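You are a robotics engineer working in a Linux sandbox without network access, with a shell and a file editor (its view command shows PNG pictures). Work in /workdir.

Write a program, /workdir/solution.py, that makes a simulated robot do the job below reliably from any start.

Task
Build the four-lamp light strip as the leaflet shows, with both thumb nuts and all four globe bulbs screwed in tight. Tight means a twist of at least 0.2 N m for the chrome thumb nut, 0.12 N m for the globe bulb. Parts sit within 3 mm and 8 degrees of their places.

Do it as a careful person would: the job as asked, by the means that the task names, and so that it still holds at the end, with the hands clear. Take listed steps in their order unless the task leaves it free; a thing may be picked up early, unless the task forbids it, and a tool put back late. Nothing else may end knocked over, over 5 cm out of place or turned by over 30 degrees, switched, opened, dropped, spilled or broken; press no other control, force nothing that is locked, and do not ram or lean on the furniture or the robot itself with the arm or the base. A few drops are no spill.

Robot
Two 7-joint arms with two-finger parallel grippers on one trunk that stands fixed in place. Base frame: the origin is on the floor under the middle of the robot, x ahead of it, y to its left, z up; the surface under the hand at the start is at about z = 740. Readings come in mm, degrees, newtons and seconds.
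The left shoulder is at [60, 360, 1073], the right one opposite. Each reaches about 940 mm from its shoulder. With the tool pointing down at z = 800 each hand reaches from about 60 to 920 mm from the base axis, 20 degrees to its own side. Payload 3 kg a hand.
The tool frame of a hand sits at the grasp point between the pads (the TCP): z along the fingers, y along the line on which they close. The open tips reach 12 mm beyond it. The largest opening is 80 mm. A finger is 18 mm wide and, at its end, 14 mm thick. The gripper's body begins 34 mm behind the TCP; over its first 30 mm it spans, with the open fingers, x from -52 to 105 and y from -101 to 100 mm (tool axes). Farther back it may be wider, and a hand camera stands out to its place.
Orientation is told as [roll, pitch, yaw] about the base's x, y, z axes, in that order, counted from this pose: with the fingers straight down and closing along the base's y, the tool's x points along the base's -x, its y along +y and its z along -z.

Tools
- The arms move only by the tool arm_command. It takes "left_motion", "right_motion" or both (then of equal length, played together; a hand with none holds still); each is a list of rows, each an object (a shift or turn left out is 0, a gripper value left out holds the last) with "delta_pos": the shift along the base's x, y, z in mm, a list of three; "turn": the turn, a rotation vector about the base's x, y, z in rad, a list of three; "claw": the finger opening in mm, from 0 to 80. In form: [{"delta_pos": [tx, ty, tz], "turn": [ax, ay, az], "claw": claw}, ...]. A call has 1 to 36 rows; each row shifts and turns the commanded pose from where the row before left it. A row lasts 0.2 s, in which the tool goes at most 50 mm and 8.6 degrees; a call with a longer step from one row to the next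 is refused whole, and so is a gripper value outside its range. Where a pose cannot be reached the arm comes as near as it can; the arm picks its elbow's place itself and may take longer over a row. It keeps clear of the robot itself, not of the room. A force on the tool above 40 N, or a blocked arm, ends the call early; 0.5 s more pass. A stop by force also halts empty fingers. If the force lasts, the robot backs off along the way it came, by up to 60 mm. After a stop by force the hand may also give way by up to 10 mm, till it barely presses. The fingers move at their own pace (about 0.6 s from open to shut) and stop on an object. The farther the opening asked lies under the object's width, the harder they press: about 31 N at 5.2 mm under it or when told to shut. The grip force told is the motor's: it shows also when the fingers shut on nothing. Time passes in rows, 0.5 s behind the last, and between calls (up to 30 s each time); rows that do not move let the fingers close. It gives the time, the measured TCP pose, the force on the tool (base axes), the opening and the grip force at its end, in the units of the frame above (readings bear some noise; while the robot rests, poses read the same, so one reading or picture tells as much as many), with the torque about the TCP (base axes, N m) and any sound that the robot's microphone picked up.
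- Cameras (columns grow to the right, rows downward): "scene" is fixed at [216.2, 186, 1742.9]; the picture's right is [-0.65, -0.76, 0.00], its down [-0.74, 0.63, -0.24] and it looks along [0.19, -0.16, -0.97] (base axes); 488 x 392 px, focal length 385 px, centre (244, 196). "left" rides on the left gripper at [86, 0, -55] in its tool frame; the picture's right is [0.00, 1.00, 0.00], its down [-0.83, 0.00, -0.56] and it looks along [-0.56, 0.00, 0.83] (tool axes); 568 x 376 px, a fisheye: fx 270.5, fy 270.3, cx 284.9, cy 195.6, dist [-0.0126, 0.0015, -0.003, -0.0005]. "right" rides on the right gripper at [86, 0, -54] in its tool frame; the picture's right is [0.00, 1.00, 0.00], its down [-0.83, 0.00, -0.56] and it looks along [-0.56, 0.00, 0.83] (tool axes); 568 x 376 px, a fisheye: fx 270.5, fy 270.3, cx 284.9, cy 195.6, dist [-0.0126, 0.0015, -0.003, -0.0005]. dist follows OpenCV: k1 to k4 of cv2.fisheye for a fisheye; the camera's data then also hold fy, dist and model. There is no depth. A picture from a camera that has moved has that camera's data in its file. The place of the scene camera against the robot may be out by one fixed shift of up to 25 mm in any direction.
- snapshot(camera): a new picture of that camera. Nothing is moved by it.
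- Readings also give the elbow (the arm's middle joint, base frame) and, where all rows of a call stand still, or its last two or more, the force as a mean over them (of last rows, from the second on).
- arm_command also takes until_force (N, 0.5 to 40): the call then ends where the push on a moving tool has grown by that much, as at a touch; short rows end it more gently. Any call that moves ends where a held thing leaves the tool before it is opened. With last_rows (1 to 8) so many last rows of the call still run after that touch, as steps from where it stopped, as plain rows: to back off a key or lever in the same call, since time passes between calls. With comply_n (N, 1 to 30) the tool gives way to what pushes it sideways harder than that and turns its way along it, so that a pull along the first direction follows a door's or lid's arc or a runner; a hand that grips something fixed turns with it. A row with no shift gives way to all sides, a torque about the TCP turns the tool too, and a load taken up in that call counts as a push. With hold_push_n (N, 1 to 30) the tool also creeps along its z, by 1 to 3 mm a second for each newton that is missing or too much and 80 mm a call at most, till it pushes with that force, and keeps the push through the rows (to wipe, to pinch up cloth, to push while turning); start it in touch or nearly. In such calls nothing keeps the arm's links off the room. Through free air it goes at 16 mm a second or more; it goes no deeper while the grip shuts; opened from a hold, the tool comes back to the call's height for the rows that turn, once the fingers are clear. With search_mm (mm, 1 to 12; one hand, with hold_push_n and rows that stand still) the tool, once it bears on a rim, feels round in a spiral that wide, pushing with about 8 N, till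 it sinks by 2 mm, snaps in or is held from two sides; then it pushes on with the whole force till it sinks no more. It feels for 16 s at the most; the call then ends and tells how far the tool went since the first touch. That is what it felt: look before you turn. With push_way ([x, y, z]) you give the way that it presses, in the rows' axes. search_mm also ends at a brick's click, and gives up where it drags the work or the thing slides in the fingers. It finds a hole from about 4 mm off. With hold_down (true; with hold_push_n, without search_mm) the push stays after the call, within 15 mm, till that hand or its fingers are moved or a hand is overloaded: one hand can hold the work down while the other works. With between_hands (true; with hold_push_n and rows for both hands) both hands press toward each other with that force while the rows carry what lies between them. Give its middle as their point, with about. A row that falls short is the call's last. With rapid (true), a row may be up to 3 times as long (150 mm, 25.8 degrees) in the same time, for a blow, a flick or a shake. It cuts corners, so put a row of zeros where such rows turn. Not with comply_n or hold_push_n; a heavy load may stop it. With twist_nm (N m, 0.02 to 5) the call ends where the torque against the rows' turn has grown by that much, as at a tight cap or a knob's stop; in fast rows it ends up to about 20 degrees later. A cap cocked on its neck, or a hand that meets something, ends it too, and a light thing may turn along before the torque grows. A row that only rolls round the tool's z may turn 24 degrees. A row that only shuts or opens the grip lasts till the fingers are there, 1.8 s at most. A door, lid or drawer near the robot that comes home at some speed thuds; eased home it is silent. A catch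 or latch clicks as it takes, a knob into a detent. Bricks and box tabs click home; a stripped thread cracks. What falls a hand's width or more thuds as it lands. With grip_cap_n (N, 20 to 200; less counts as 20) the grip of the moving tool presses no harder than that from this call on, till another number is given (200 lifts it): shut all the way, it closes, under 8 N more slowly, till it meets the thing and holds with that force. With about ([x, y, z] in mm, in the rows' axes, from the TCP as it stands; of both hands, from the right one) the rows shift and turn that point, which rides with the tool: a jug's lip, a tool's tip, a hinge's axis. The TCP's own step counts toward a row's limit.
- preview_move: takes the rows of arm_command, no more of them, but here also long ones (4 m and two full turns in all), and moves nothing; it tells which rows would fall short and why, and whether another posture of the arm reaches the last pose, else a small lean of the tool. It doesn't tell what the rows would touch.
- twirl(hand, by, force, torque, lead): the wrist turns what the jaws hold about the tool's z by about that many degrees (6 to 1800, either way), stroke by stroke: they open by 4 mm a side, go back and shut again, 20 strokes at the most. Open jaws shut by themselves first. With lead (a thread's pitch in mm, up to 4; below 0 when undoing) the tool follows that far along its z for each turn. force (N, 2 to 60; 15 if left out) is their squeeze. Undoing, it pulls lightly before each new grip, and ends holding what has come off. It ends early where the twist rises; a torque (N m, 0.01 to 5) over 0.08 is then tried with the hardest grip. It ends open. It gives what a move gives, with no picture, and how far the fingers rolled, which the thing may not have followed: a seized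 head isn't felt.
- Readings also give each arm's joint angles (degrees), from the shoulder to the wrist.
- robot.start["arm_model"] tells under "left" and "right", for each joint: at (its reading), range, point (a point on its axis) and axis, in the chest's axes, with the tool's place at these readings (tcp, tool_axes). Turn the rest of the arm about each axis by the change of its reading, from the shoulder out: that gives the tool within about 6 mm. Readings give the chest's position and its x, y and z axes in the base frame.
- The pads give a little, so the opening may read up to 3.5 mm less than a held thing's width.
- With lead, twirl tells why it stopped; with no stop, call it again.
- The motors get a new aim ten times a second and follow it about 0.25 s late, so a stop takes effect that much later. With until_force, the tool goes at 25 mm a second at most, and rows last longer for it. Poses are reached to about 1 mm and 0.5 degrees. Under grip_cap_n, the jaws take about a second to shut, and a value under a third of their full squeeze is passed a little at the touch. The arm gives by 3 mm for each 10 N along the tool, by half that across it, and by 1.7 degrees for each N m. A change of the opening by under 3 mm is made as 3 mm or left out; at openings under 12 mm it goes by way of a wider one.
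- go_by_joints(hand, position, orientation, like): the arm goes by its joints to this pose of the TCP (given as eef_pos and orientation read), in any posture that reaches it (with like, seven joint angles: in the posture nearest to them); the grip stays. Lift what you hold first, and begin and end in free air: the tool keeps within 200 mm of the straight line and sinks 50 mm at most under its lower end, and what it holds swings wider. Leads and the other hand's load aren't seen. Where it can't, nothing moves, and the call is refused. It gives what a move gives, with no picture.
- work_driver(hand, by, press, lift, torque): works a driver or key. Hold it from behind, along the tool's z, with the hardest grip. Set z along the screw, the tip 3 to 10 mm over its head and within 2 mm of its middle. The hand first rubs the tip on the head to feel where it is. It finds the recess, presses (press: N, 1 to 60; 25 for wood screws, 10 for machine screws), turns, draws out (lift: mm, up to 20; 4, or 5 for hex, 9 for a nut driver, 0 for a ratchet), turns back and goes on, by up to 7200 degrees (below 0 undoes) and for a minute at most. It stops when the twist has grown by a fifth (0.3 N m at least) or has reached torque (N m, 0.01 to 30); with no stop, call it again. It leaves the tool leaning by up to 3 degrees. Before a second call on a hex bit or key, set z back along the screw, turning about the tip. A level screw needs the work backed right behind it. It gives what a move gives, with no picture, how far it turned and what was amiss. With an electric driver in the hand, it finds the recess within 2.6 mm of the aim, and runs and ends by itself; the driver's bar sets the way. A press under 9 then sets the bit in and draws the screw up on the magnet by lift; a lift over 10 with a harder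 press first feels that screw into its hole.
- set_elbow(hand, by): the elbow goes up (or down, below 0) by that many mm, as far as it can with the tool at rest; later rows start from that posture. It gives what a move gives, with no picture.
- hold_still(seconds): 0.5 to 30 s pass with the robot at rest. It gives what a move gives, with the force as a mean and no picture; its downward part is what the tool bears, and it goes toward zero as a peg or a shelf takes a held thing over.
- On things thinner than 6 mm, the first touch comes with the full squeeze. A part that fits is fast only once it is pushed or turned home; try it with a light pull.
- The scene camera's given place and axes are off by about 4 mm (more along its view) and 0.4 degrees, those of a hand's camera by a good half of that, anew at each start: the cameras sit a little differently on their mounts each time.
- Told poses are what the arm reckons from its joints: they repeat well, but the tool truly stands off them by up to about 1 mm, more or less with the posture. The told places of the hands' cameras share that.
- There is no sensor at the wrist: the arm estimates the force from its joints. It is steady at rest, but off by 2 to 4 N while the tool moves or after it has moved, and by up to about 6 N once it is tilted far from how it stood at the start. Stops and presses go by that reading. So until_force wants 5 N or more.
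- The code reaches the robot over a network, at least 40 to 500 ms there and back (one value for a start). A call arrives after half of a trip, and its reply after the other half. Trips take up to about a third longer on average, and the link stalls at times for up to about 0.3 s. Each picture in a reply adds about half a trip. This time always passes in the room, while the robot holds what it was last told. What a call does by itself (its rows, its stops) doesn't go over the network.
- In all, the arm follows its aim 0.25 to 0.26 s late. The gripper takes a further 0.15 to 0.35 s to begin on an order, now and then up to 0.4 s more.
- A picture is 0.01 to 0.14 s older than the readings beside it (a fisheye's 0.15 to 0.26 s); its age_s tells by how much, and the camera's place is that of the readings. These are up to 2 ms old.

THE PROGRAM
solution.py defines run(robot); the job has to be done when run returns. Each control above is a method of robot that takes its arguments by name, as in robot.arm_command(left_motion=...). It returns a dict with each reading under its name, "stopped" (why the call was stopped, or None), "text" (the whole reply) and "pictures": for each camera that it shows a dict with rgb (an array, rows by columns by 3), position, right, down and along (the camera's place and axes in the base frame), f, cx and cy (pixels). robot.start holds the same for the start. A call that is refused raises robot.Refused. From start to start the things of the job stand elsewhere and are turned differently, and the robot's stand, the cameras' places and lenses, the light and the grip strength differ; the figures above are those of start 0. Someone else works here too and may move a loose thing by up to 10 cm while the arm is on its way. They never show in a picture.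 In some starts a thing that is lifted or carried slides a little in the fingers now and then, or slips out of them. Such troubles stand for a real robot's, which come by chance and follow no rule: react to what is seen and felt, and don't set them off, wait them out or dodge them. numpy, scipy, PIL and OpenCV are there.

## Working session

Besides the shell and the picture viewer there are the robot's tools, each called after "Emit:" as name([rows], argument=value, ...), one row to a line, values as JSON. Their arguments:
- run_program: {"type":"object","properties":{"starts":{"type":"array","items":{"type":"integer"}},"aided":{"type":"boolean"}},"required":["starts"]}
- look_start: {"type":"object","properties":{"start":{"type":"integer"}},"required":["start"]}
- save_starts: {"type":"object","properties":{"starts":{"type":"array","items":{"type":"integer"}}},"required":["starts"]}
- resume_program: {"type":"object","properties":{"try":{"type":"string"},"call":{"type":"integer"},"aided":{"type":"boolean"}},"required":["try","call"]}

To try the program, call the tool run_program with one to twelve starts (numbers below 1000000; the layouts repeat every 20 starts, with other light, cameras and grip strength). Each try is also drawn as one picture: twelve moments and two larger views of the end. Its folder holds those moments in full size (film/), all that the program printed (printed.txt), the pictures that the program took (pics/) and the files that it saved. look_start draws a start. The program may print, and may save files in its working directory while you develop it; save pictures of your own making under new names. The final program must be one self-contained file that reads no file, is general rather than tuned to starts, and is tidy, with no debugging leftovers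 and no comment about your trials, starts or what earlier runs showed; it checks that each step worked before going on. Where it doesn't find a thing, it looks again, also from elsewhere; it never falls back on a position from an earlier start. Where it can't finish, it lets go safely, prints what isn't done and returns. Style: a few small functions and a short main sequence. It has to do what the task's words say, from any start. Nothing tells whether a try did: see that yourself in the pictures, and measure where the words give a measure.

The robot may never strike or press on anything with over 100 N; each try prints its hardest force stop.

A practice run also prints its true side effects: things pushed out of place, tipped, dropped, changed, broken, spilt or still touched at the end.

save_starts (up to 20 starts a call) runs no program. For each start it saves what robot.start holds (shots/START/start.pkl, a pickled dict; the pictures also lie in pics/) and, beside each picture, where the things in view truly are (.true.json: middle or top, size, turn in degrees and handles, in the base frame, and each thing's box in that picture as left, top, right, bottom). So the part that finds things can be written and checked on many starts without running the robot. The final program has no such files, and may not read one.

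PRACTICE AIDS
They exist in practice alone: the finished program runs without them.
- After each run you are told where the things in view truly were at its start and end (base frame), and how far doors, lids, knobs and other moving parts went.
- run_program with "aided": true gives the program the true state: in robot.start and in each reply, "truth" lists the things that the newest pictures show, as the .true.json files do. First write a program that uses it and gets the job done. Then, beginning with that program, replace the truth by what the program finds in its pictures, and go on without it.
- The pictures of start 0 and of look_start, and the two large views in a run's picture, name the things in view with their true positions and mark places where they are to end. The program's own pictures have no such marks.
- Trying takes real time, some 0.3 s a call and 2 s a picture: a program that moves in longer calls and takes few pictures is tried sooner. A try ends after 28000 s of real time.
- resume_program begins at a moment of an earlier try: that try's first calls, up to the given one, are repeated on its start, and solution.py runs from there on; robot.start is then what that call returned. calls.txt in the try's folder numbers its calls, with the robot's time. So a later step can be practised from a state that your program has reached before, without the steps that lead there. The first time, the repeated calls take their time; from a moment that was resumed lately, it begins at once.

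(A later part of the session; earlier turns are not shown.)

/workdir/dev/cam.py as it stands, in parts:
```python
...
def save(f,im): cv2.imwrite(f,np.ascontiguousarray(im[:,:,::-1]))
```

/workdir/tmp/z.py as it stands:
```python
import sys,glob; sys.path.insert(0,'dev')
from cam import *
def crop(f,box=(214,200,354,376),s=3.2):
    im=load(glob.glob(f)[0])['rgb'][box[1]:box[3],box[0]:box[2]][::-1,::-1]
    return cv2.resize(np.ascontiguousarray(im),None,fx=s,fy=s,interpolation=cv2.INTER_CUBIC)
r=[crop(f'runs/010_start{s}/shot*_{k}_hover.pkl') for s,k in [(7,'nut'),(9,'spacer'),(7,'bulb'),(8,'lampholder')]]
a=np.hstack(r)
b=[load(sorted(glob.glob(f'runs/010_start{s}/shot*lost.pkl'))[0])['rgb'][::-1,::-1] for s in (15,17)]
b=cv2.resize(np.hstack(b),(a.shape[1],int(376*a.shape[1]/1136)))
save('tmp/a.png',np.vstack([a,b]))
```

Emit:
run_program(starts=[110,111,112,113,114,115,116,117,118,119,120,121], aided=false)

```text
start 110: the program ran to its end; ended at 1295 s after 464 calls; force stops 0; side effects: none; picture: runs/048_start110/film.png
truly, at the start (base frame, mm): porcelain lampholder middle [333.0, 220.0, 775.0], turned -90.0 degrees; brass lamp sleeve middle [397.0, 222.0, 764.0], turned -90.0 degrees; porcelain lampholder middle [333.0, 155.0, 775.0], turned -90.0 degrees; brass lamp sleeve middle [397.0, 155.0, 764.0], turned -90.0 degrees; porcelain lampholder middle [333.0, -55.0, 775.0], turned -90.0 degrees; brass lamp sleeve middle [397.0, -55.0, 764.0], turned -90.0 degrees; porcelain lampholder middle [333.0, -120.0, 775.0], turned -90.0 degrees; brass lamp sleeve middle [397.0, -122.0, 764.0], turned -90.0 degrees; black spacer middle [333.0, 85.0, 762.0], turned -90.0 degrees; black spacer middle [333.0, 15.0, 762.0], turned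 -90.0 degrees; chrome lamp cover middle [573.0, 50.0, 762.0], turned -90.0 degrees; chrome thumb nut middle [397.0, 85.0, 761.0], turned -90.0 degrees; chrome thumb nut middle [397.0, 15.0, 761.0], turned -90.0 degrees; globe bulb middle [335.0, 295.0, 789.0], turned -90.0 degrees; globe bulb middle [419.0, 295.0, 789.0], turned -90.0 degrees; globe bulb middle [335.0, -195.0, 789.0], turned -90.0 degrees
truly, at the end (base frame, mm): porcelain lampholder middle [485.0, 208.0, 779.0], turned 179.0 degrees; brass lamp sleeve middle [485.0, 208.0, 791.0], turned -69.0 degrees; porcelain lampholder middle [485.0, 103.0, 779.0], turned -91.0 degrees; brass lamp sleeve middle [485.0, 103.0, 791.0], turned -67.0 degrees; porcelain lampholder middle [484.0, -2.0, 779.0], turned -91.0 degrees; brass lamp sleeve middle [484.0, -2.0, 791.0], turned -66.0 degrees; porcelain lampholder middle [484.0, -107.0, 779.0], turned 0.0 degrees; brass lamp sleeve middle [484.0, -107.0, 791.0], turned 51.0 degrees; chrome lamp cover middle [485.0, 50.0, 768.0], turned -90.0 degrees; chrome thumb nut middle [485.0, 156.0, 788.0], turned -83.0 degrees; chrome thumb nut middle [484.0, -54.0, 788.0], turned -126.0 degrees; globe bulb middle [485.0, 208.0, 820.0], turned -91.0 degrees; globe bulb middle [485.0, 103.0, 820.0], turned -92.0 degrees; globe bulb middle [484.0, -107.0, 820.0], turned -90.0 degrees; globe bulb middle [484.0, -2.0, 820.0], turned -91.0 degrees; lamp parts board middle [454.0, 50.0, 755.0], turned -90.0 degrees

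start 111: the program ran to its end; ended at 1264 s after 423 calls; force stops 0; side effects: none; picture: runs/048_start111/film.png
truly, at the start (base frame, mm): porcelain lampholder middle [333.0, 220.0, 775.0], turned -90.0 degrees; brass lamp sleeve middle [397.0, 222.0, 764.0], turned -90.0 degrees; porcelain lampholder middle [333.0, 155.0, 775.0], turned -90.0 degrees; brass lamp sleeve middle [397.0, 155.0, 764.0], turned -90.0 degrees; porcelain lampholder middle [333.0, -55.0, 775.0], turned -90.0 degrees; brass lamp sleeve middle [397.0, -55.0, 764.0], turned -90.0 degrees; porcelain lampholder middle [333.0, -120.0, 775.0], turned -90.0 degrees; brass lamp sleeve middle [397.0, -122.0, 764.0], turned -90.0 degrees; black spacer middle [333.0, 85.0, 762.0], turned -90.0 degrees; black spacer middle [333.0, 15.0, 762.0], turned -90.0 degrees; chrome lamp cover middle [573.0, 50.0, 762.0], turned -90.0 degrees; chrome thumb nut middle [397.0, 85.0, 761.0], turned -90.0 degrees; chrome thumb nut middle [397.0, 15.0, 761.0], turned -90.0 degrees; globe bulb middle [335.0, 295.0, 789.0], turned -90.0 degrees; globe bulb middle [419.0, 295.0, 789.0], turned -90.0 degrees; globe bulb middle [335.0, -195.0, 789.0], turned -90.0 degrees
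truly, at the end (base frame, mm): porcelain lampholder middle [484.0, 207.0, 779.0], turned 179.0 degrees; brass lamp sleeve middle [484.0, 207.0, 791.0], turned -45.0 degrees; porcelain lampholder middle [484.0, 103.0, 779.0], turned -91.0 degrees; brass lamp sleeve middle [484.0, 102.0, 791.0], turned -151.0 degrees; porcelain lampholder middle [484.0, -3.0, 779.0], turned -92.0 degrees; brass lamp sleeve middle [484.0, -3.0, 791.0], turned -90.0 degrees; porcelain lampholder middle [484.0, -108.0, 779.0], turned -91.0 degrees; brass lamp sleeve middle [484.0, -108.0, 791.0], turned -1.0 degrees; chrome lamp cover middle [484.0, 49.0, 768.0], turned -90.0 degrees; chrome thumb nut middle [484.0, 155.0, 788.0], turned -82.0 degrees; chrome thumb nut middle [484.0, -55.0, 788.0], turned -139.0 degrees; globe bulb middle [484.0, 207.0, 820.0], turned -91.0 degrees; globe bulb middle [484.0, 103.0, 820.0], turned -90.0 degrees; globe bulb middle [484.0, -108.0, 820.0], turned -91.0 degrees; globe bulb middle [484.0, -3.0, 820.0], turned -92.0 degrees; lamp parts board middle [455.0, 50.0, 755.0], turned -90.0 degrees

start 112: the program ran to its end; ended at 1352 s after 421 calls; force stops 0; side effects: none; picture: runs/048_start112/film.png
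truly, at the start (base frame, mm): porcelain lampholder middle [333.0, 220.0, 775.0], turned -90.0 degrees; brass lamp sleeve middle [397.0, 222.0, 764.0], turned -90.0 degrees; porcelain lampholder middle [333.0, 155.0, 775.0], turned -90.0 degrees; brass lamp sleeve middle [397.0, 155.0, 764.0], turned -90.0 degrees; porcelain lampholder middle [333.0, -55.0, 775.0], turned -90.0 degrees; brass lamp sleeve middle [397.0, -55.0, 764.0], turned -90.0 degrees; porcelain lampholder middle [333.0, -120.0, 775.0], turned -90.0 degrees; brass lamp sleeve middle [397.0, -122.0, 764.0], turned -90.0 degrees; black spacer middle [333.0, 85.0, 762.0], turned -90.0 degrees; black spacer middle [333.0, 15.0, 762.0], turned -90.0 degrees; chrome lamp cover middle [573.0, 50.0, 762.0], turned -90.0 degrees; chrome thumb nut middle [397.0, 85.0, 761.0], turned -90.0 degrees; chrome thumb nut middle [397.0, 15.0, 761.0], turned -90.0 degrees; globe bulb middle [335.0, 295.0, 789.0], turned -90.0 degrees; globe bulb middle [419.0, 295.0, 789.0], turned -90.0 degrees; globe bulb middle [335.0, -195.0, 789.0], turned -90.0 degrees
truly, at the end (base frame, mm): porcelain lampholder middle [485.0, 208.0, 779.0], turned 180.0 degrees; brass lamp sleeve middle [485.0, 207.0, 791.0], turned -68.0 degrees; porcelain lampholder middle [484.0, 102.0, 779.0], turned -92.0 degrees; brass lamp sleeve middle [485.0, 102.0, 791.0], turned -89.0 degrees; porcelain lampholder middle [484.0, -2.0, 779.0], turned -91.0 degrees; brass lamp sleeve middle [484.0, -3.0, 791.0], turned -91.0 degrees; porcelain lampholder middle [483.0, -108.0, 779.0], turned -1.0 degrees; brass lamp sleeve middle [484.0, -108.0, 791.0], turned -1.0 degrees; chrome lamp cover middle [484.0, 50.0, 768.0], turned -91.0 degrees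; chrome thumb nut middle [485.0, 155.0, 788.0], turned -74.0 degrees; chrome thumb nut middle [484.0, -55.0, 788.0], turned -127.0 degrees; globe bulb middle [485.0, 208.0, 820.0], turned -90.0 degrees; globe bulb middle [484.0, 102.0, 820.0], turned -92.0 degrees; globe bulb middle [483.0, -108.0, 820.0], turned -91.0 degrees; globe bulb middle [484.0, -2.0, 820.0], turned -91.0 degrees; lamp back pan middle [484.0, 50.0, 772.0], turned -90.0 degrees

start 113: the program ran to its end; ended at 1389 s after 421 calls; force stops 0; side effects: none; picture: runs/048_start113/film.png
truly, at the start (base frame, mm): porcelain lampholder middle [333.0, 220.0, 775.0], turned -90.0 degrees; brass lamp sleeve middle [397.0, 222.0, 764.0], turned -90.0 degrees; porcelain lampholder middle [333.0, 155.0, 775.0], turned -90.0 degrees; brass lamp sleeve middle [397.0, 155.0, 764.0], turned -90.0 degrees; porcelain lampholder middle [333.0, -55.0, 775.0], turned -90.0 degrees; brass lamp sleeve middle [397.0, -55.0, 764.0], turned -90.0 degrees; porcelain lampholder middle [333.0, -120.0, 775.0], turned -90.0 degrees; brass lamp sleeve middle [397.0, -122.0, 764.0], turned -90.0 degrees; black spacer middle [333.0, 85.0, 762.0], turned -90.0 degrees; black spacer middle [333.0, 15.0, 762.0], turned -90.0 degrees; chrome lamp cover middle [573.0, 50.0, 762.0], turned -90.0 degrees; chrome thumb nut middle [397.0, 85.0, 761.0], turned -90.0 degrees; chrome thumb nut middle [397.0, 15.0, 761.0], turned -90.0 degrees; globe bulb middle [335.0, 295.0, 789.0], turned -90.0 degrees; globe bulb middle [419.0, 295.0, 789.0], turned -90.0 degrees; globe bulb middle [335.0, -195.0, 789.0], turned -90.0 degrees
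truly, at the end (base frame, mm): porcelain lampholder middle [484.0, 208.0, 779.0], turned 179.0 degrees; brass lamp sleeve middle [485.0, 208.0, 791.0], turned -60.0 degrees; porcelain lampholder middle [484.0, 103.0, 779.0], turned -92.0 degrees; brass lamp sleeve middle [484.0, 103.0, 791.0], turned -88.0 degrees; porcelain lampholder middle [484.0, -2.0, 779.0], turned -92.0 degrees; brass lamp sleeve middle [483.0, -2.0, 791.0], turned -89.0 degrees; porcelain lampholder middle [484.0, -107.0, 779.0], turned -2.0 degrees; brass lamp sleeve middle [483.0, -106.0, 791.0], turned -2.0 degrees; chrome lamp cover middle [484.0, 50.0, 768.0], turned -91.0 degrees; chrome thumb nut middle [484.0, 155.0, 788.0], turned -78.0 degrees; chrome thumb nut middle [484.0, -55.0, 788.0], turned -135.0 degrees; globe bulb middle [484.0, 208.0, 820.0], turned -91.0 degrees; globe bulb middle [484.0, 103.0, 820.0], turned -91.0 degrees; globe bulb middle [484.0, -107.0, 820.0], turned -92.0 degrees; globe bulb middle [484.0, -2.0, 820.0], turned -92.0 degrees; lamp back pan middle [484.0, 50.0, 772.0], turned -90.0 degrees

start 114: the program ran to its end; ended at 1404 s after 447 calls; force stops 0; side effects: none; picture: runs/048_start114/film.png
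truly, at the start (base frame, mm): porcelain lampholder middle [333.0, 220.0, 775.0], turned -90.0 degrees; brass lamp sleeve middle [397.0, 222.0, 764.0], turned -90.0 degrees; porcelain lampholder middle [333.0, 155.0, 775.0], turned -90.0 degrees; brass lamp sleeve middle [397.0, 155.0, 764.0], turned -90.0 degrees; porcelain lampholder middle [333.0, -55.0, 775.0], turned -90.0 degrees; brass lamp sleeve middle [397.0, -55.0, 764.0], turned -90.0 degrees; porcelain lampholder middle [333.0, -120.0, 775.0], turned -90.0 degrees; brass lamp sleeve middle [397.0, -122.0, 764.0], turned -90.0 degrees; black spacer middle [333.0, 85.0, 762.0], turned -90.0 degrees; black spacer middle [333.0, 15.0, 762.0], turned -90.0 degrees; chrome lamp cover middle [573.0, 50.0, 762.0], turned -90.0 degrees; chrome thumb nut middle [397.0, 85.0, 761.0], turned -90.0 degrees; chrome thumb nut middle [397.0, 15.0, 761.0], turned -90.0 degrees; globe bulb middle [335.0, 295.0, 789.0], turned -90.0 degrees; globe bulb middle [419.0, 295.0, 789.0], turned -90.0 degrees; globe bulb middle [335.0, -195.0, 789.0], turned -90.0 degrees
truly, at the end (base frame, mm): porcelain lampholder middle [485.0, 208.0, 779.0], turned 179.0 degrees; brass lamp sleeve middle [486.0, 207.0, 791.0], turned -51.0 degrees; porcelain lampholder middle [485.0, 103.0, 779.0], turned -91.0 degrees; brass lamp sleeve middle [485.0, 103.0, 791.0], turned -67.0 degrees; porcelain lampholder middle [485.0, -2.0, 779.0], turned -91.0 degrees; brass lamp sleeve middle [485.0, -2.0, 791.0], turned -143.0 degrees; porcelain lampholder middle [484.0, -107.0, 779.0], turned -1.0 degrees; brass lamp sleeve middle [485.0, -108.0, 791.0], turned -9.0 degrees; chrome lamp cover middle [486.0, 50.0, 768.0], turned -90.0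 degrees; chrome thumb nut middle [485.0, 155.0, 788.0], turned -83.0 degrees; chrome thumb nut middle [485.0, -55.0, 788.0], turned -126.0 degrees; globe bulb middle [485.0, 208.0, 820.0], turned -91.0 degrees; globe bulb middle [485.0, 103.0, 820.0], turned -92.0 degrees; globe bulb middle [484.0, -107.0, 820.0], turned -92.0 degrees; globe bulb middle [485.0, -2.0, 820.0], turned -91.0 degrees; lamp back pan middle [485.0, 50.0, 772.0], turned -90.0 degrees

start 115: the program ran to its end; ended at 1310 s after 405 calls; force stops 0; side effects: none; picture: runs/048_start115/film.png
truly, at the start (base frame, mm): porcelain lampholder middle [333.0, 220.0, 775.0], turned -90.0 degrees; brass lamp sleeve middle [397.0, 222.0, 764.0], turned -90.0 degrees; porcelain lampholder middle [333.0, 155.0, 775.0], turned -90.0 degrees; brass lamp sleeve middle [397.0, 155.0, 764.0], turned -90.0 degrees; porcelain lampholder middle [333.0, -55.0, 775.0], turned -90.0 degrees; brass lamp sleeve middle [397.0, -55.0, 764.0], turned -90.0 degrees; porcelain lampholder middle [333.0, -120.0, 775.0], turned -90.0 degrees; brass lamp sleeve middle [397.0, -122.0, 764.0], turned -90.0 degrees; black spacer middle [333.0, 85.0, 762.0], turned -90.0 degrees; black spacer middle [333.0, 15.0, 762.0], turned -90.0 degrees; chrome lamp cover middle [573.0, 50.0, 762.0], turned -90.0 degrees; chrome thumb nut middle [397.0, 85.0, 761.0], turned -90.0 degrees; chrome thumb nut middle [397.0, 15.0, 761.0], turned -90.0 degrees; globe bulb middle [335.0, 295.0, 789.0], turned -90.0 degrees; globe bulb middle [419.0, 295.0, 789.0], turned -90.0 degrees; globe bulb middle [335.0, -195.0, 789.0], turned -90.0 degrees
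truly, at the end (base frame, mm): porcelain lampholder middle [485.0, 208.0, 779.0], turned 179.0 degrees; brass lamp sleeve middle [485.0, 207.0, 791.0], turned -62.0 degrees; porcelain lampholder middle [485.0, 103.0, 779.0], turned -90.0 degrees; brass lamp sleeve middle [484.0, 102.0, 791.0], turned -75.0 degrees; porcelain lampholder middle [484.0, -2.0, 779.0], turned -91.0 degrees; brass lamp sleeve middle [484.0, -3.0, 791.0], turned -88.0 degrees; porcelain lampholder middle [484.0, -107.0, 779.0], turned 0.0 degrees; brass lamp sleeve middle [484.0, -108.0, 791.0], turned 73.0 degrees; chrome lamp cover middle [485.0, 50.0, 768.0], turned -90.0 degrees; chrome thumb nut middle [485.0, 155.0, 788.0], turned -82.0 degrees; chrome thumb nut middle [484.0, -55.0, 788.0], turned -127.0 degrees; globe bulb middle [485.0, 208.0, 820.0], turned -91.0 degrees; globe bulb middle [485.0, 103.0, 820.0], turned -91.0 degrees; globe bulb middle [484.0, -107.0, 820.0], turned -90.0 degrees; globe bulb middle [484.0, -2.0, 820.0], turned -91.0 degrees; lamp parts board middle [455.0, 50.0, 755.0], turned -90.0 degrees

start 116: the program ran to its end; ended at 253 s after 98 calls; force stops 0; side effects: none; picture: runs/048_start116/film.png
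truly, at the start (base frame, mm): porcelain lampholder middle [333.0, 220.0, 775.0], turned -90.0 degrees; brass lamp sleeve middle [397.0, 222.0, 764.0], turned -90.0 degrees; porcelain lampholder middle [333.0, 155.0, 775.0], turned -90.0 degrees; brass lamp sleeve middle [397.0, 155.0, 764.0], turned -90.0 degrees; porcelain lampholder middle [333.0, -55.0, 775.0], turned -90.0 degrees; brass lamp sleeve middle [397.0, -55.0, 764.0], turned -90.0 degrees; porcelain lampholder middle [333.0, -120.0, 775.0], turned -90.0 degrees; brass lamp sleeve middle [397.0, -122.0, 764.0], turned -90.0 degrees; black spacer middle [333.0, 85.0, 762.0], turned -90.0 degrees; black spacer middle [333.0, 15.0, 762.0], turned -90.0 degrees; chrome lamp cover middle [573.0, 50.0, 762.0], turned -90.0 degrees; chrome thumb nut middle [397.0, 85.0, 761.0], turned -90.0 degrees; chrome thumb nut middle [397.0, 15.0, 761.0], turned -90.0 degrees; globe bulb middle [335.0, 295.0, 789.0], turned -90.0 degrees; globe bulb middle [419.0, 295.0, 789.0], turned -90.0 degrees; globe bulb middle [335.0, -195.0, 789.0], turned -90.0 degrees
truly, at the end (base frame, mm): porcelain lampholder middle [333.0, 220.0, 775.0], turned -90.0 degrees; brass lamp sleeve middle [397.0, 222.0, 764.0], turned -90.0 degrees; porcelain lampholder middle [488.0, 102.0, 782.0], turned -92.0 degrees; brass lamp sleeve middle [397.0, 155.0, 764.0], turned -90.0 degrees; porcelain lampholder middle [485.0, -3.0, 779.0], turned -89.0 degrees; brass lamp sleeve middle [397.0, -55.0, 764.0], turned -90.0 degrees; porcelain lampholder middle [333.0, -120.0, 775.0], turned -90.0 degrees; brass lamp sleeve middle [397.0, -122.0, 764.0], turned -90.0 degrees; black spacer middle [333.0, 85.0, 762.0], turned -90.0 degrees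; black spacer middle [333.0, 15.0, 762.0], turned -90.0 degrees; chrome lamp cover middle [573.0, 50.0, 762.0], turned -90.0 degrees; chrome thumb nut middle [397.0, 85.0, 761.0], turned -90.0 degrees; chrome thumb nut middle [397.0, 15.0, 761.0], turned -90.0 degrees; globe bulb middle [335.0, 295.0, 789.0], turned -90.0 degrees; globe bulb middle [419.0, 295.0, 789.0], turned -90.0 degrees; globe bulb middle [335.0, -195.0, 789.0], turned -90.0 degrees
Stopped: a lampholder is lost. Not fitted: lampholder, lampholder, lampholder, spacer, spacer, cover, thumb nut, thumb nut, sleeve, sleeve, sleeve, sleeve, bulb, bulb, bulb, bulb

start 117: the program ran to its end; ended at 1240 s after 406 calls; force stops 0; side effects: none; picture: runs/048_start117/film.png
truly, at the start (base frame, mm): porcelain lampholder middle [333.0, 220.0, 775.0], turned -90.0 degrees; brass lamp sleeve middle [397.0, 222.0, 764.0], turned -90.0 degrees; porcelain lampholder middle [333.0, 155.0, 775.0], turned -90.0 degrees; brass lamp sleeve middle [397.0, 155.0, 764.0], turned -90.0 degrees; porcelain lampholder middle [333.0, -55.0, 775.0], turned -90.0 degrees; brass lamp sleeve middle [397.0, -55.0, 764.0], turned -90.0 degrees; porcelain lampholder middle [333.0, -120.0, 775.0], turned -90.0 degrees; brass lamp sleeve middle [397.0, -122.0, 764.0], turned -90.0 degrees; black spacer middle [333.0, 85.0, 762.0], turned -90.0 degrees; black spacer middle [333.0, 15.0, 762.0], turned -90.0 degrees; chrome lamp cover middle [573.0, 50.0, 762.0], turned -90.0 degrees; chrome thumb nut middle [397.0, 85.0, 761.0], turned -90.0 degrees; chrome thumb nut middle [397.0, 15.0, 761.0], turned -90.0 degrees; globe bulb middle [335.0, 295.0, 789.0], turned -90.0 degrees; globe bulb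 middle [419.0, 295.0, 789.0], turned -90.0 degrees; globe bulb middle [335.0, -195.0, 789.0], turned -90.0 degrees
truly, at the end (base frame, mm): porcelain lampholder middle [484.0, 207.0, 779.0], turned 179.0 degrees; brass lamp sleeve middle [485.0, 207.0, 791.0], turned -60.0 degrees; porcelain lampholder middle [484.0, 103.0, 779.0], turned -91.0 degrees; brass lamp sleeve middle [484.0, 103.0, 791.0], turned -151.0 degrees; porcelain lampholder middle [484.0, -2.0, 779.0], turned -91.0 degrees; brass lamp sleeve middle [483.0, -2.0, 791.0], turned -89.0 degrees; porcelain lampholder middle [483.0, -107.0, 779.0], turned -1.0 degrees; brass lamp sleeve middle [483.0, -107.0, 791.0], turned -1.0 degrees; chrome lamp cover middle [484.0, 49.0, 768.0], turned -90.0 degrees; chrome thumb nut middle [484.0, 155.0, 788.0], turned -85.0 degrees; chrome thumb nut middle [484.0, -55.0, 788.0], turned -135.0 degrees; globe bulb middle [484.0, 207.0, 820.0], turned -91.0 degrees; globe bulb middle [484.0, 103.0, 820.0], turned -92.0 degrees; globe bulb middle [483.0, -107.0, 820.0], turned -92.0 degrees; globe bulb middle [484.0, -2.0, 820.0], turned -91.0 degrees; lamp parts board middle [454.0, 50.0, 755.0], turned -90.0 degrees

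start 118: the program ran to its end; ended at 1208 s after 405 calls; force stops 0; side effects: none; picture: runs/048_start118/film.png
truly, at the start (base frame, mm): porcelain lampholder middle [333.0, 220.0, 775.0], turned -90.0 degrees; brass lamp sleeve middle [397.0, 222.0, 764.0], turned -90.0 degrees; porcelain lampholder middle [333.0, 155.0, 775.0], turned -90.0 degrees; brass lamp sleeve middle [397.0, 155.0, 764.0], turned -90.0 degrees; porcelain lampholder middle [333.0, -55.0, 775.0], turned -90.0 degrees; brass lamp sleeve middle [397.0, -55.0, 764.0], turned -90.0 degrees; porcelain lampholder middle [333.0, -120.0, 775.0], turned -90.0 degrees; brass lamp sleeve middle [397.0, -122.0, 764.0], turned -90.0 degrees; black spacer middle [333.0, 85.0, 762.0], turned -90.0 degrees; black spacer middle [333.0, 15.0, 762.0], turned -90.0 degrees; chrome lamp cover middle [573.0, 50.0, 762.0], turned -90.0 degrees; chrome thumb nut middle [397.0, 85.0, 761.0], turned -90.0 degrees; chrome thumb nut middle [397.0, 15.0, 761.0], turned -90.0 degrees; globe bulb middle [335.0, 295.0, 789.0], turned -90.0 degrees; globe bulb middle [419.0, 295.0, 789.0], turned -90.0 degrees; globe bulb middle [335.0, -195.0, 789.0], turned -90.0 degrees
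truly, at the end (base frame, mm): porcelain lampholder middle [485.0, 207.0, 779.0], turned 179.0 degrees; brass lamp sleeve middle [485.0, 207.0, 791.0], turned -61.0 degrees; porcelain lampholder middle [484.0, 102.0, 779.0], turned -91.0 degrees; brass lamp sleeve middle [484.0, 102.0, 791.0], turned -90.0 degrees; porcelain lampholder middle [484.0, -3.0, 779.0], turned -92.0 degrees; brass lamp sleeve middle [483.0, -3.0, 791.0], turned -89.0 degrees; porcelain lampholder middle [484.0, -107.0, 779.0], turned -1.0 degrees; brass lamp sleeve middle [483.0, -107.0, 791.0], turned -2.0 degrees; chrome lamp cover middle [485.0, 49.0, 768.0], turned -90.0 degrees; chrome thumb nut middle [485.0, 155.0, 788.0], turned -82.0 degrees; chrome thumb nut middle [484.0, -55.0, 788.0], turned -135.0 degrees; globe bulb middle [485.0, 207.0, 820.0], turned -90.0 degrees; globe bulb middle [484.0, 102.0, 820.0], turned -92.0 degrees; globe bulb middle [484.0, -107.0, 820.0], turned -92.0 degrees; globe bulb middle [484.0, -3.0, 820.0], turned -92.0 degrees; lamp parts board middle [454.0, 50.0, 755.0], turned -90.0 degrees

start 119: the program ran to its end; ended at 1313 s after 408 calls; force stops 0; side effects: none; picture: runs/048_start119/film.png
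truly, at the start (base frame, mm): porcelain lampholder middle [333.0, 220.0, 775.0], turned -90.0 degrees; brass lamp sleeve middle [397.0, 222.0, 764.0], turned -90.0 degrees; porcelain lampholder middle [333.0, 155.0, 775.0], turned -90.0 degrees; brass lamp sleeve middle [397.0, 155.0, 764.0], turned -90.0 degrees; porcelain lampholder middle [333.0, -55.0, 775.0], turned -90.0 degrees; brass lamp sleeve middle [397.0, -55.0, 764.0], turned -90.0 degrees; porcelain lampholder middle [333.0, -120.0, 775.0], turned -90.0 degrees; brass lamp sleeve middle [397.0, -122.0, 764.0], turned -90.0 degrees; black spacer middle [333.0, 85.0, 762.0], turned -90.0 degrees; black spacer middle [333.0, 15.0, 762.0], turned -90.0 degrees; chrome lamp cover middle [573.0, 50.0, 762.0], turned -90.0 degrees; chrome thumb nut middle [397.0, 85.0, 761.0], turned -90.0 degrees; chrome thumb nut middle [397.0, 15.0, 761.0], turned -90.0 degrees; globe bulb middle [335.0, 295.0, 789.0], turned -90.0 degrees; globe bulb middle [419.0, 295.0, 789.0], turned -90.0 degrees; globe bulb middle [335.0, -195.0, 789.0], turned -90.0 degrees
truly, at the end (base frame, mm): porcelain lampholder middle [485.0, 208.0, 779.0], turned 180.0 degrees; brass lamp sleeve middle [486.0, 208.0, 791.0], turned -61.0 degrees; porcelain lampholder middle [484.0, 103.0, 779.0], turned -91.0 degrees; brass lamp sleeve middle [484.0, 102.0, 791.0], turned -91.0 degrees; porcelain lampholder middle [484.0, -2.0, 779.0], turned -91.0 degrees; brass lamp sleeve middle [483.0, -2.0, 791.0], turned -149.0 degrees; porcelain lampholder middle [484.0, -108.0, 779.0], turned -2.0 degrees; brass lamp sleeve middle [484.0, -107.0, 791.0], turned -2.0 degrees; chrome lamp cover middle [485.0, 50.0, 768.0], turned -90.0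 degrees; chrome thumb nut middle [485.0, 155.0, 788.0], turned -82.0 degrees; chrome thumb nut middle [484.0, -55.0, 788.0], turned -140.0 degrees; globe bulb middle [485.0, 208.0, 820.0], turned -91.0 degrees; globe bulb middle [484.0, 103.0, 820.0], turned -91.0 degrees; globe bulb middle [484.0, -108.0, 820.0], turned -91.0 degrees; globe bulb middle [484.0, -2.0, 820.0], turned -91.0 degrees; lamp parts board middle [455.0, 50.0, 755.0], turned -90.0 degrees

start 120: the program ran to its end; ended at 1342 s after 479 calls; force stops 1, the hardest at 40 N; side effects: none; picture: runs/048_start120/film.png
truly, at the start (base frame, mm): porcelain lampholder middle [333.0, 220.0, 775.0], turned -90.0 degrees; brass lamp sleeve middle [397.0, 222.0, 764.0], turned -90.0 degrees; porcelain lampholder middle [333.0, 155.0, 775.0], turned -90.0 degrees; brass lamp sleeve middle [397.0, 155.0, 764.0], turned -90.0 degrees; porcelain lampholder middle [333.0, -55.0, 775.0], turned -90.0 degrees; brass lamp sleeve middle [397.0, -55.0, 764.0], turned -90.0 degrees; porcelain lampholder middle [333.0, -120.0, 775.0], turned -90.0 degrees; brass lamp sleeve middle [397.0, -122.0, 764.0], turned -90.0 degrees; black spacer middle [333.0, 85.0, 762.0], turned -90.0 degrees; black spacer middle [333.0, 15.0, 762.0], turned -90.0 degrees; chrome lamp cover middle [573.0, 50.0, 762.0], turned -90.0 degrees; chrome thumb nut middle [397.0, 85.0, 761.0], turned -90.0 degrees; chrome thumb nut middle [397.0, 15.0, 761.0], turned -90.0 degrees; globe bulb middle [335.0, 295.0, 789.0], turned -90.0 degrees; globe bulb middle [419.0, 295.0, 789.0], turned -90.0 degrees; globe bulb middle [335.0, -195.0, 789.0], turned -90.0 degrees
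truly, at the end (base frame, mm): porcelain lampholder middle [484.0, 208.0, 779.0], turned -180.0 degrees; brass lamp sleeve middle [485.0, 207.0, 791.0], turned -69.0 degrees; porcelain lampholder middle [484.0, 102.0, 779.0], turned -91.0 degrees; brass lamp sleeve middle [484.0, 102.0, 791.0], turned -82.0 degrees; porcelain lampholder middle [484.0, -2.0, 779.0], turned -90.0 degrees; brass lamp sleeve middle [485.0, -2.0, 791.0], turned -67.0 degrees; porcelain lampholder middle [484.0, -107.0, 779.0], turned -1.0 degrees; brass lamp sleeve middle [484.0, -108.0, 791.0], turned -10.0 degrees; chrome lamp cover middle [484.0, 50.0, 768.0], turned -90.0 degrees; chrome thumb nut middle [484.0, 155.0, 788.0], turned -82.0 degrees; chrome thumb nut middle [484.0, -55.0, 788.0], turned -128.0 degrees; globe bulb middle [484.0, 208.0, 820.0], turned -90.0 degrees; globe bulb middle [484.0, 102.0, 820.0], turned -92.0 degrees; globe bulb middle [484.0, -107.0, 820.0], turned -92.0 degrees; globe bulb middle [484.0, -2.0, 820.0], turned -91.0 degrees; lamp parts board middle [455.0, 50.0, 755.0], turned -90.0 degrees

start 121: the program ran to its end; ended at 1278 s after 451 calls; force stops 0; side effects: none; picture: runs/048_start121/film.png
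truly, at the start (base frame, mm): porcelain lampholder middle [333.0, 220.0, 775.0], turned -90.0 degrees; brass lamp sleeve middle [397.0, 222.0, 764.0], turned -90.0 degrees; porcelain lampholder middle [333.0, 155.0, 775.0], turned -90.0 degrees; brass lamp sleeve middle [397.0, 155.0, 764.0], turned -90.0 degrees; porcelain lampholder middle [333.0, -55.0, 775.0], turned -90.0 degrees; brass lamp sleeve middle [397.0, -55.0, 764.0], turned -90.0 degrees; porcelain lampholder middle [333.0, -120.0, 775.0], turned -90.0 degrees; brass lamp sleeve middle [397.0, -122.0, 764.0], turned -90.0 degrees; black spacer middle [333.0, 85.0, 762.0], turned -90.0 degrees; black spacer middle [333.0, 15.0, 762.0], turned -90.0 degrees; chrome lamp cover middle [573.0, 50.0, 762.0], turned -90.0 degrees; chrome thumb nut middle [397.0, 85.0, 761.0], turned -90.0 degrees; chrome thumb nut middle [397.0, 15.0, 761.0], turned -90.0 degrees; globe bulb middle [335.0, 295.0, 789.0], turned -90.0 degrees; globe bulb middle [419.0, 295.0, 789.0], turned -90.0 degrees; globe bulb middle [335.0, -195.0, 789.0], turned -90.0 degrees
truly, at the end (base frame, mm): porcelain lampholder middle [485.0, 207.0, 779.0], turned 180.0 degrees; brass lamp sleeve middle [486.0, 207.0, 791.0], turned -61.0 degrees; porcelain lampholder middle [485.0, 102.0, 779.0], turned -91.0 degrees; brass lamp sleeve middle [485.0, 102.0, 791.0], turned -66.0 degrees; porcelain lampholder middle [484.0, -3.0, 779.0], turned -91.0 degrees; brass lamp sleeve middle [484.0, -3.0, 791.0], turned -92.0 degrees; porcelain lampholder middle [484.0, -108.0, 779.0], turned -1.0 degrees; brass lamp sleeve middle [484.0, -108.0, 791.0], turned -4.0 degrees; chrome lamp cover middle [485.0, 50.0, 768.0], turned -91.0 degrees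; chrome thumb nut middle [485.0, 155.0, 788.0], turned -84.0 degrees; chrome thumb nut middle [484.0, -55.0, 788.0], turned -136.0 degrees; globe bulb middle [485.0, 207.0, 820.0], turned -90.0 degrees; globe bulb middle [485.0, 102.0, 820.0], turned -92.0 degrees; globe bulb middle [484.0, -108.0, 820.0], turned -90.0 degrees; globe bulb middle [484.0, -3.0, 820.0], turned -92.0 degrees; lamp parts board middle [455.0, 50.0, 755.0], turned -90.0 degrees
```

```bash
cd /workdir && ls runs/048_start116 runs/048_start116/pics && cut -c1-260 runs/048_start116/calls.txt | sed -n 48,100p
```

```text
runs/048_start116:
calls.txt
film
film.png
pics
printed.txt
solution.py

runs/048_start116/pics:
000_left.json
000_left.png
000_right.json
000_right.png
000_scene.json
000_scene.png
006_left.json
006_left.png
011_left.json
011_left.png
015_left.json
015_left.png
020_left.json
020_left.png
025_left.json
025_left.png
028_left.json
028_left.png
032_left.json
032_left.png
037_left.json
037_left.png
043_left.json
043_left.png
045_left.json
045_left.png
055_left.json
055_left.png
062_left.json
062_left.png
068_left.json
068_left.png
073_left.json
073_left.png
075_left.json
075_left.png
087_left.json
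087_left.png
090_left.json
090_left.png
094_left.json
094_left.png
099_left.json
099_left.png
102_left.json
102_left.png
106_left.json
106_left.png
111_left.json
111_left.png
115_left.json
115_left.png
118_left.json
118_left.png
48 98.7 s arm_command
49 98.8 s snapshot
50 100.6 s arm_command
51 103.3 s arm_command
52 104.6 s arm_command
53 106.8 s arm_command
54 107.0 s snapshot
55 107.6 s preview_move
56 108.6 s arm_command
57 111.1 s arm_command
58 111.2 s snapshot
59 113.9 s arm_command
60 114.0 s snapshot
61 115.0 s arm_command
62 117.9 s arm_command
63 119.1 s arm_command
64 119.3 s preview_move
65 120.9 s arm_command
66 123.6 s arm_command
67 123.8 s preview_move
68 125.1 s arm_command
69 127.3 s arm_command
70 127.5 s snapshot
71 127.7 s preview_move
72 129.8 s arm_command
73 129.9 s snapshot
74 130.2 s preview_move
75 134.1 s arm_command
76 134.3 s snapshot
77 161.8 s preview_move
78 163.2 s arm_command
79 165.8 s arm_command
80 165.9 s snapshot
81 166.1 s preview_move
82 170.3 s arm_command
83 170.5 s snapshot
84 170.7 s preview_move
85 173.4 s arm_command
86 173.6 s snapshot
87 203.8 s preview_move
88 205.3 s arm_command
89 211.7 s arm_command
90 211.9 s snapshot
91 212.1 s preview_move
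92 215.0 s arm_command
93 215.1 s snapshot
94 215.3 s preview_move
95 219.2 s arm_command
96 219.3 s snapshot
97 251.6 s arm_command
98 253.1 s arm_command
```

View /workdir/runs/048_start116/film.png

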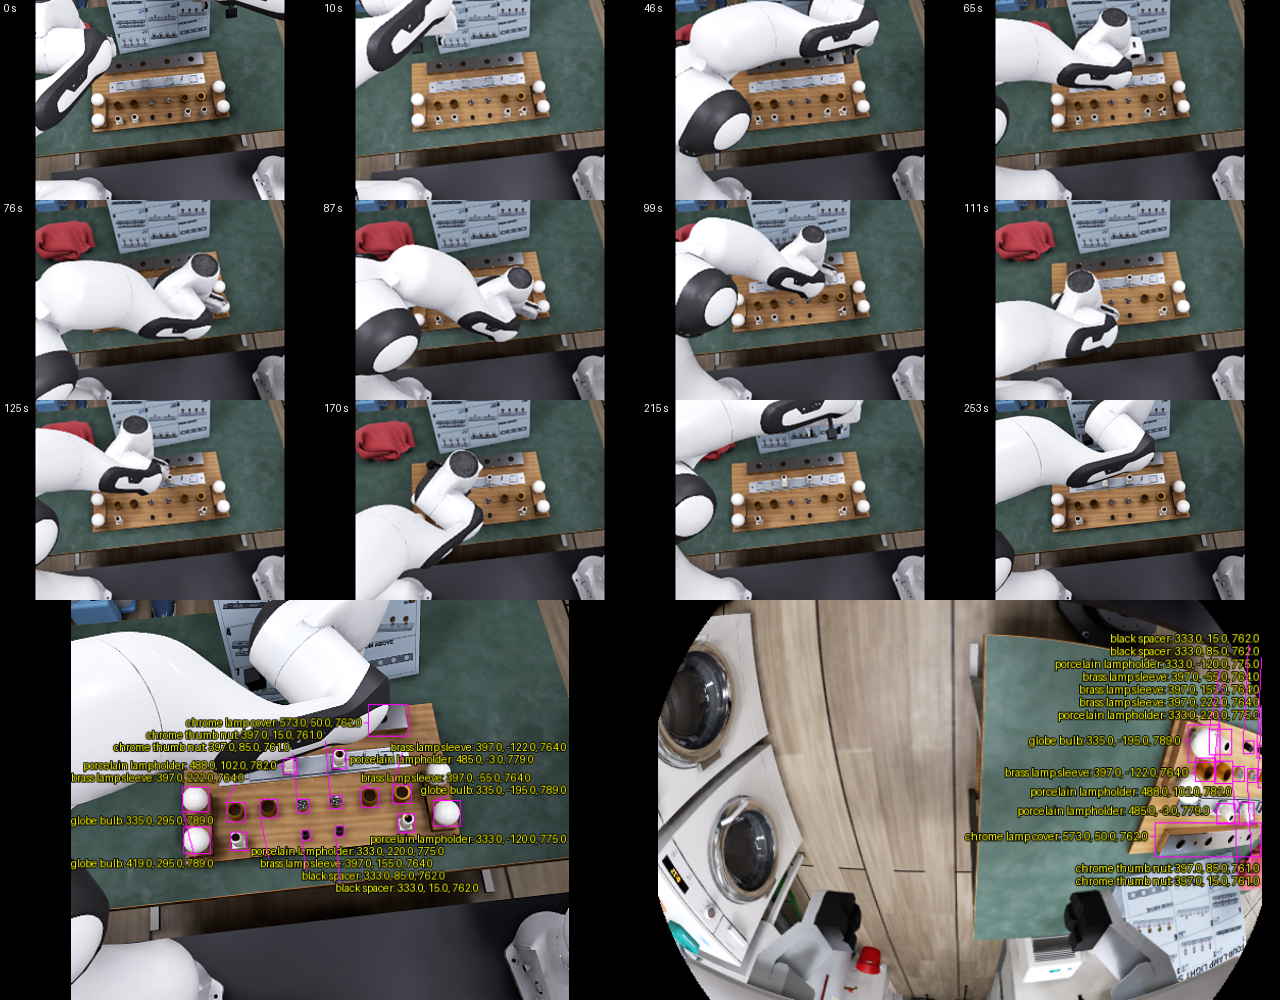

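```bash
cd /workdir && python3 - <<'E'
from PIL import Image
import glob
fs=sorted(glob.glob('runs/048_start116/pics/*_left.png'))[-9:]
print(fs)
W,H=568,376
im=Image.new('RGB',(W*3,H*3))
for i,f in enumerate(fs): im.paste(Image.open(f),((i%3)*W,(i//3)*H))
im.save('/tmp/m116.png')
E
cat src/z.py; ls dev
```

```text
['runs/048_start116/pics/087_left.png', 'runs/048_start116/pics/090_left.png', 'runs/048_start116/pics/094_left.png', 'runs/048_start116/pics/099_left.png', 'runs/048_start116/pics/102_left.png', 'runs/048_start116/pics/106_left.png', 'runs/048_start116/pics/111_left.png', 'runs/048_start116/pics/115_left.png', 'runs/048_start116/pics/118_left.png']


# ---- development wrapper
import pickle, time, functools
np.set_printoptions(precision=2, suppress=True, linewidth=200)
_LOG = open('log.txt', 'w'); _B = [None]; _N = [0]; _TR = [None]
def log(*a, loud=False):
    t = _B[0].hand.state['time_s'] if _B[0] else 0
    print('%6.1f' % t, *a, file=_LOG, flush=True)
    if loud: print('%.0f' % t, *a)
def _ts(t): return '%s %s yaw %.2f tilt %.1f' % (t.kind.name if t.kind else '', t.pos, t.yaw, t.tilt) + (' mid %s' % t.middle if t.tilt > 10 else '')
_WORD = {'lampholder': 'lampholder', 'spacer': 'spacer', 'thumb nut': 'nut', 'sleeve': 'sleeve', 'bulb': 'bulb', 'cover': 'cover', 'back pan': 'pan'}
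def _true(t):
    T = [o for o in (_TR[0] or []) if _WORD[t.kind.name] in o['name']]
    if not T: return ''
    o = min(T, key=lambda o: np.linalg.norm(np.array(o['centre']) - t.world([0, 0, t.kind.height / 2])))
    return 'TRUE %s foot %s yaw %s tilt %s' % (o['centre'], o['foot_top_z'][0], o['yaw'], o['tilt'])
def _look(self):
    rep = self.robot.snapshot(camera='left'); p = rep['pictures']['left']; _TR[0] = rep.get('truth')
    v = View(p, self.hand.tool, float(self.hand.read('opening')), self.mount)
    d = dict(p); d['state'] = {k: x for k, x in self.hand.state.items() if k != 'pictures'}; d['truth'] = _TR[0]
    d['things'] = [(t.kind.name, t.pos.copy(), t.axes.copy()) for t in self.things]; d['mount'] = (self.mount.pos, self.mount.axes)
    d['held'] = self.things.index(self.held) if self.held else None
    pickle.dump(d, open('v%03d.pkl' % _N[0], 'wb')); log('look', _N[0], v.tool.pos, self.hand.read('orientation'), 'cmd', self.hand.pos, self.hand.angles); _N[0] += 1
    return v
Bench.look = _look
def _hook(owner, name, after):
    f = getattr(owner, name) if owner else globals()[name]
    @functools.wraps(f)
    def g(*a, **k):
        t0 = time.time(); r = f(*a, **k); after(r, time.time() - t0, *a, **k); return r
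    setattr(owner, name, g) if owner else globals().__setitem__(name, g)
_hook(Bench, '__init__', lambda r, dt, b, robot: _B.__setitem__(0, b))
def _extra(st): return ' | '.join(l[:230] for l in st['text'].split('\n') if not l.startswith(('stops so far', 'time_s', 'left_', 'right_', 'chest', 'left joints', 'right joints', 'truth')))
def _send(r, dt, h, rows, **g):
    x = _extra(h.state)
    if x and not g: log('  reply', h.read('eef_pos'), h.read('opening'), x, loud=not r)
_hook(Hand, 'send', _send)
_hook(Bench, 'lower', lambda r, dt, b, z, **k: log('  lower', '%.1f' % z, r, b.hand.read('eef_pos'), 'F', b.hand.read('force'), _extra(b.hand.state)[:110]))
_hook(Hand, 'twirl', lambda r, dt, h, t: log('  twirl', r, h.read('eef_pos'), h.read('orientation'), h.angles, _extra(h.state)))
_hook(None, 'survey', lambda r, dt, b: log('survey %.0fs' % dt, 'mount', b.mount.pos, 'board %.2f' % b.board_z, _ts(b.pan)))
_hook(None, 'search', lambda r, dt, v, kind, *a, **k: log('  search %.0fs' % dt, [('%.2f' % s, _ts(t)) for s, t in r]))
_hook(None, 'find_again', lambda r, dt, b, p: log('FOUND AGAIN', _ts(p), _true(p), loud=True))
_hook(None, 'measure', lambda r, dt, b, v, p: log('  measure', r, _ts(p), np.array(evidence([v], p, b.others(p) if p in b.things else [])), _true(p)))
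_hook(Bench, 'hold', lambda r, dt, b, p: log('  hold', b.width, b.grasp.pos))
_hook(None, 'measure_grasp', lambda r, dt, b, v, *k: log('  grasp', b.grasp.pos, 'axis', b.grasp.axes[:, 2] * 57.3, _ts(v.tool.carrying(b.grasp)), np.array(evidence([v], v.tool.carrying(b.grasp), b.others(b.held))), _true(b.held)))
_hook(None, 'seat_of', lambda r, dt, b, s, a, view=None: view and log('  seat', _ts(r)))
_hook(None, 'insert', lambda r, dt, b, s, a: log('  inserted', r))
_hook(None, 'place', lambda r, dt, b, s, a: log('DONE', s.kind.name, a, 'real %.0fs' % dt))
_hook(None, 'screw_in', lambda r, dt, b, p, t: log('TIGHT', 'real %.0fs' % dt))
_hook(None, 'nip_up', lambda r, dt, h: log('  nip', r))
_hook(None, 'follow', lambda r, dt, v, T, O: log('  follow', _ts(T[0])))
_hook(Hand, 'turn_exactly', lambda r, dt, h, y: log('  exact %.2f' % y, h.read('orientation'), h.read('eef_pos')))
_hook(Hand, 'wobble_down', lambda r, dt, h, y: log('  wobble', h.read('eef_pos'), h.read('force'), h.read('ft_torque'), _extra(h.state)[:60]))
_hook(None, 'sight_holder', lambda r, dt, b, a: log('  sight', _ts(nearest(b.things, HOLDER, b.pan.world([a, 0, 0]))), _true(nearest(b.things, HOLDER, b.pan.world([a, 0, 0])))))
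_hook(Bench, 'travel', lambda r, dt, b, p, a, *k, **kw: abs(a[1]) > 30 and log('  tilted', p, a, b.hand.read('joint angles'), 'elbow', b.hand.read('elbow')))
_hook(None, 'set_aside', lambda r, dt, b: log('SET ASIDE', loud=True))
_hook(None, 'first_to_take', lambda r, dt, b, p: r is not p and log('IN THE WAY', _ts(r), loud=True))

_hook(Bench, 'unwind', lambda r, dt, b: log('  joints', b.hand.read('joint angles'), 'UNWOUND' if abs(b.hand.pos[2] - b.board_z - 200) < 3 else ''))
_hook(None, 'inspect_bulb', lambda r, dt, b, p: log('  inspected', _ts(p), p.axes[:, 2], _true(p)))
aim.py
base.py
base2.py
c_drop.py
c_drop2.py
cam.py
e1.py
e2.py
e3.py
e4.py
e5.py
e6.py
e7.py
e8.py
e9.py
e_cover.py
e_drop.py
e_drop2.py
e_first.py
e_grip.py
e_hand.py
e_nut.py
e_open.py
e_pos.py
e_reach.py
e_restore.py
e_tq.py
e_tq2.py
e_unw.py
ed.py
first3.py
held.pkl
lib.py
mont.py
nutcases.py
show.py
t1.py
t10.py
t11.py
t12.py
t13.py
t14.py
t15.py
t16.py
t17.py
t18.py
t19.py
t2.py
t20.py
t21.py
t22.py
t23.py
t24.py
t25.py
t26.py
t27.py
t28.py
t29.py
t3.py
t30.py
t31.py
t32.py
t33.py
t34.py
t35.py
t36.py
t37.py
t38.py
t39.py
t4.py
t40.py
t41.py
t5.py
t6.py
t7.py
t8.py
t9.py
v0.py
```

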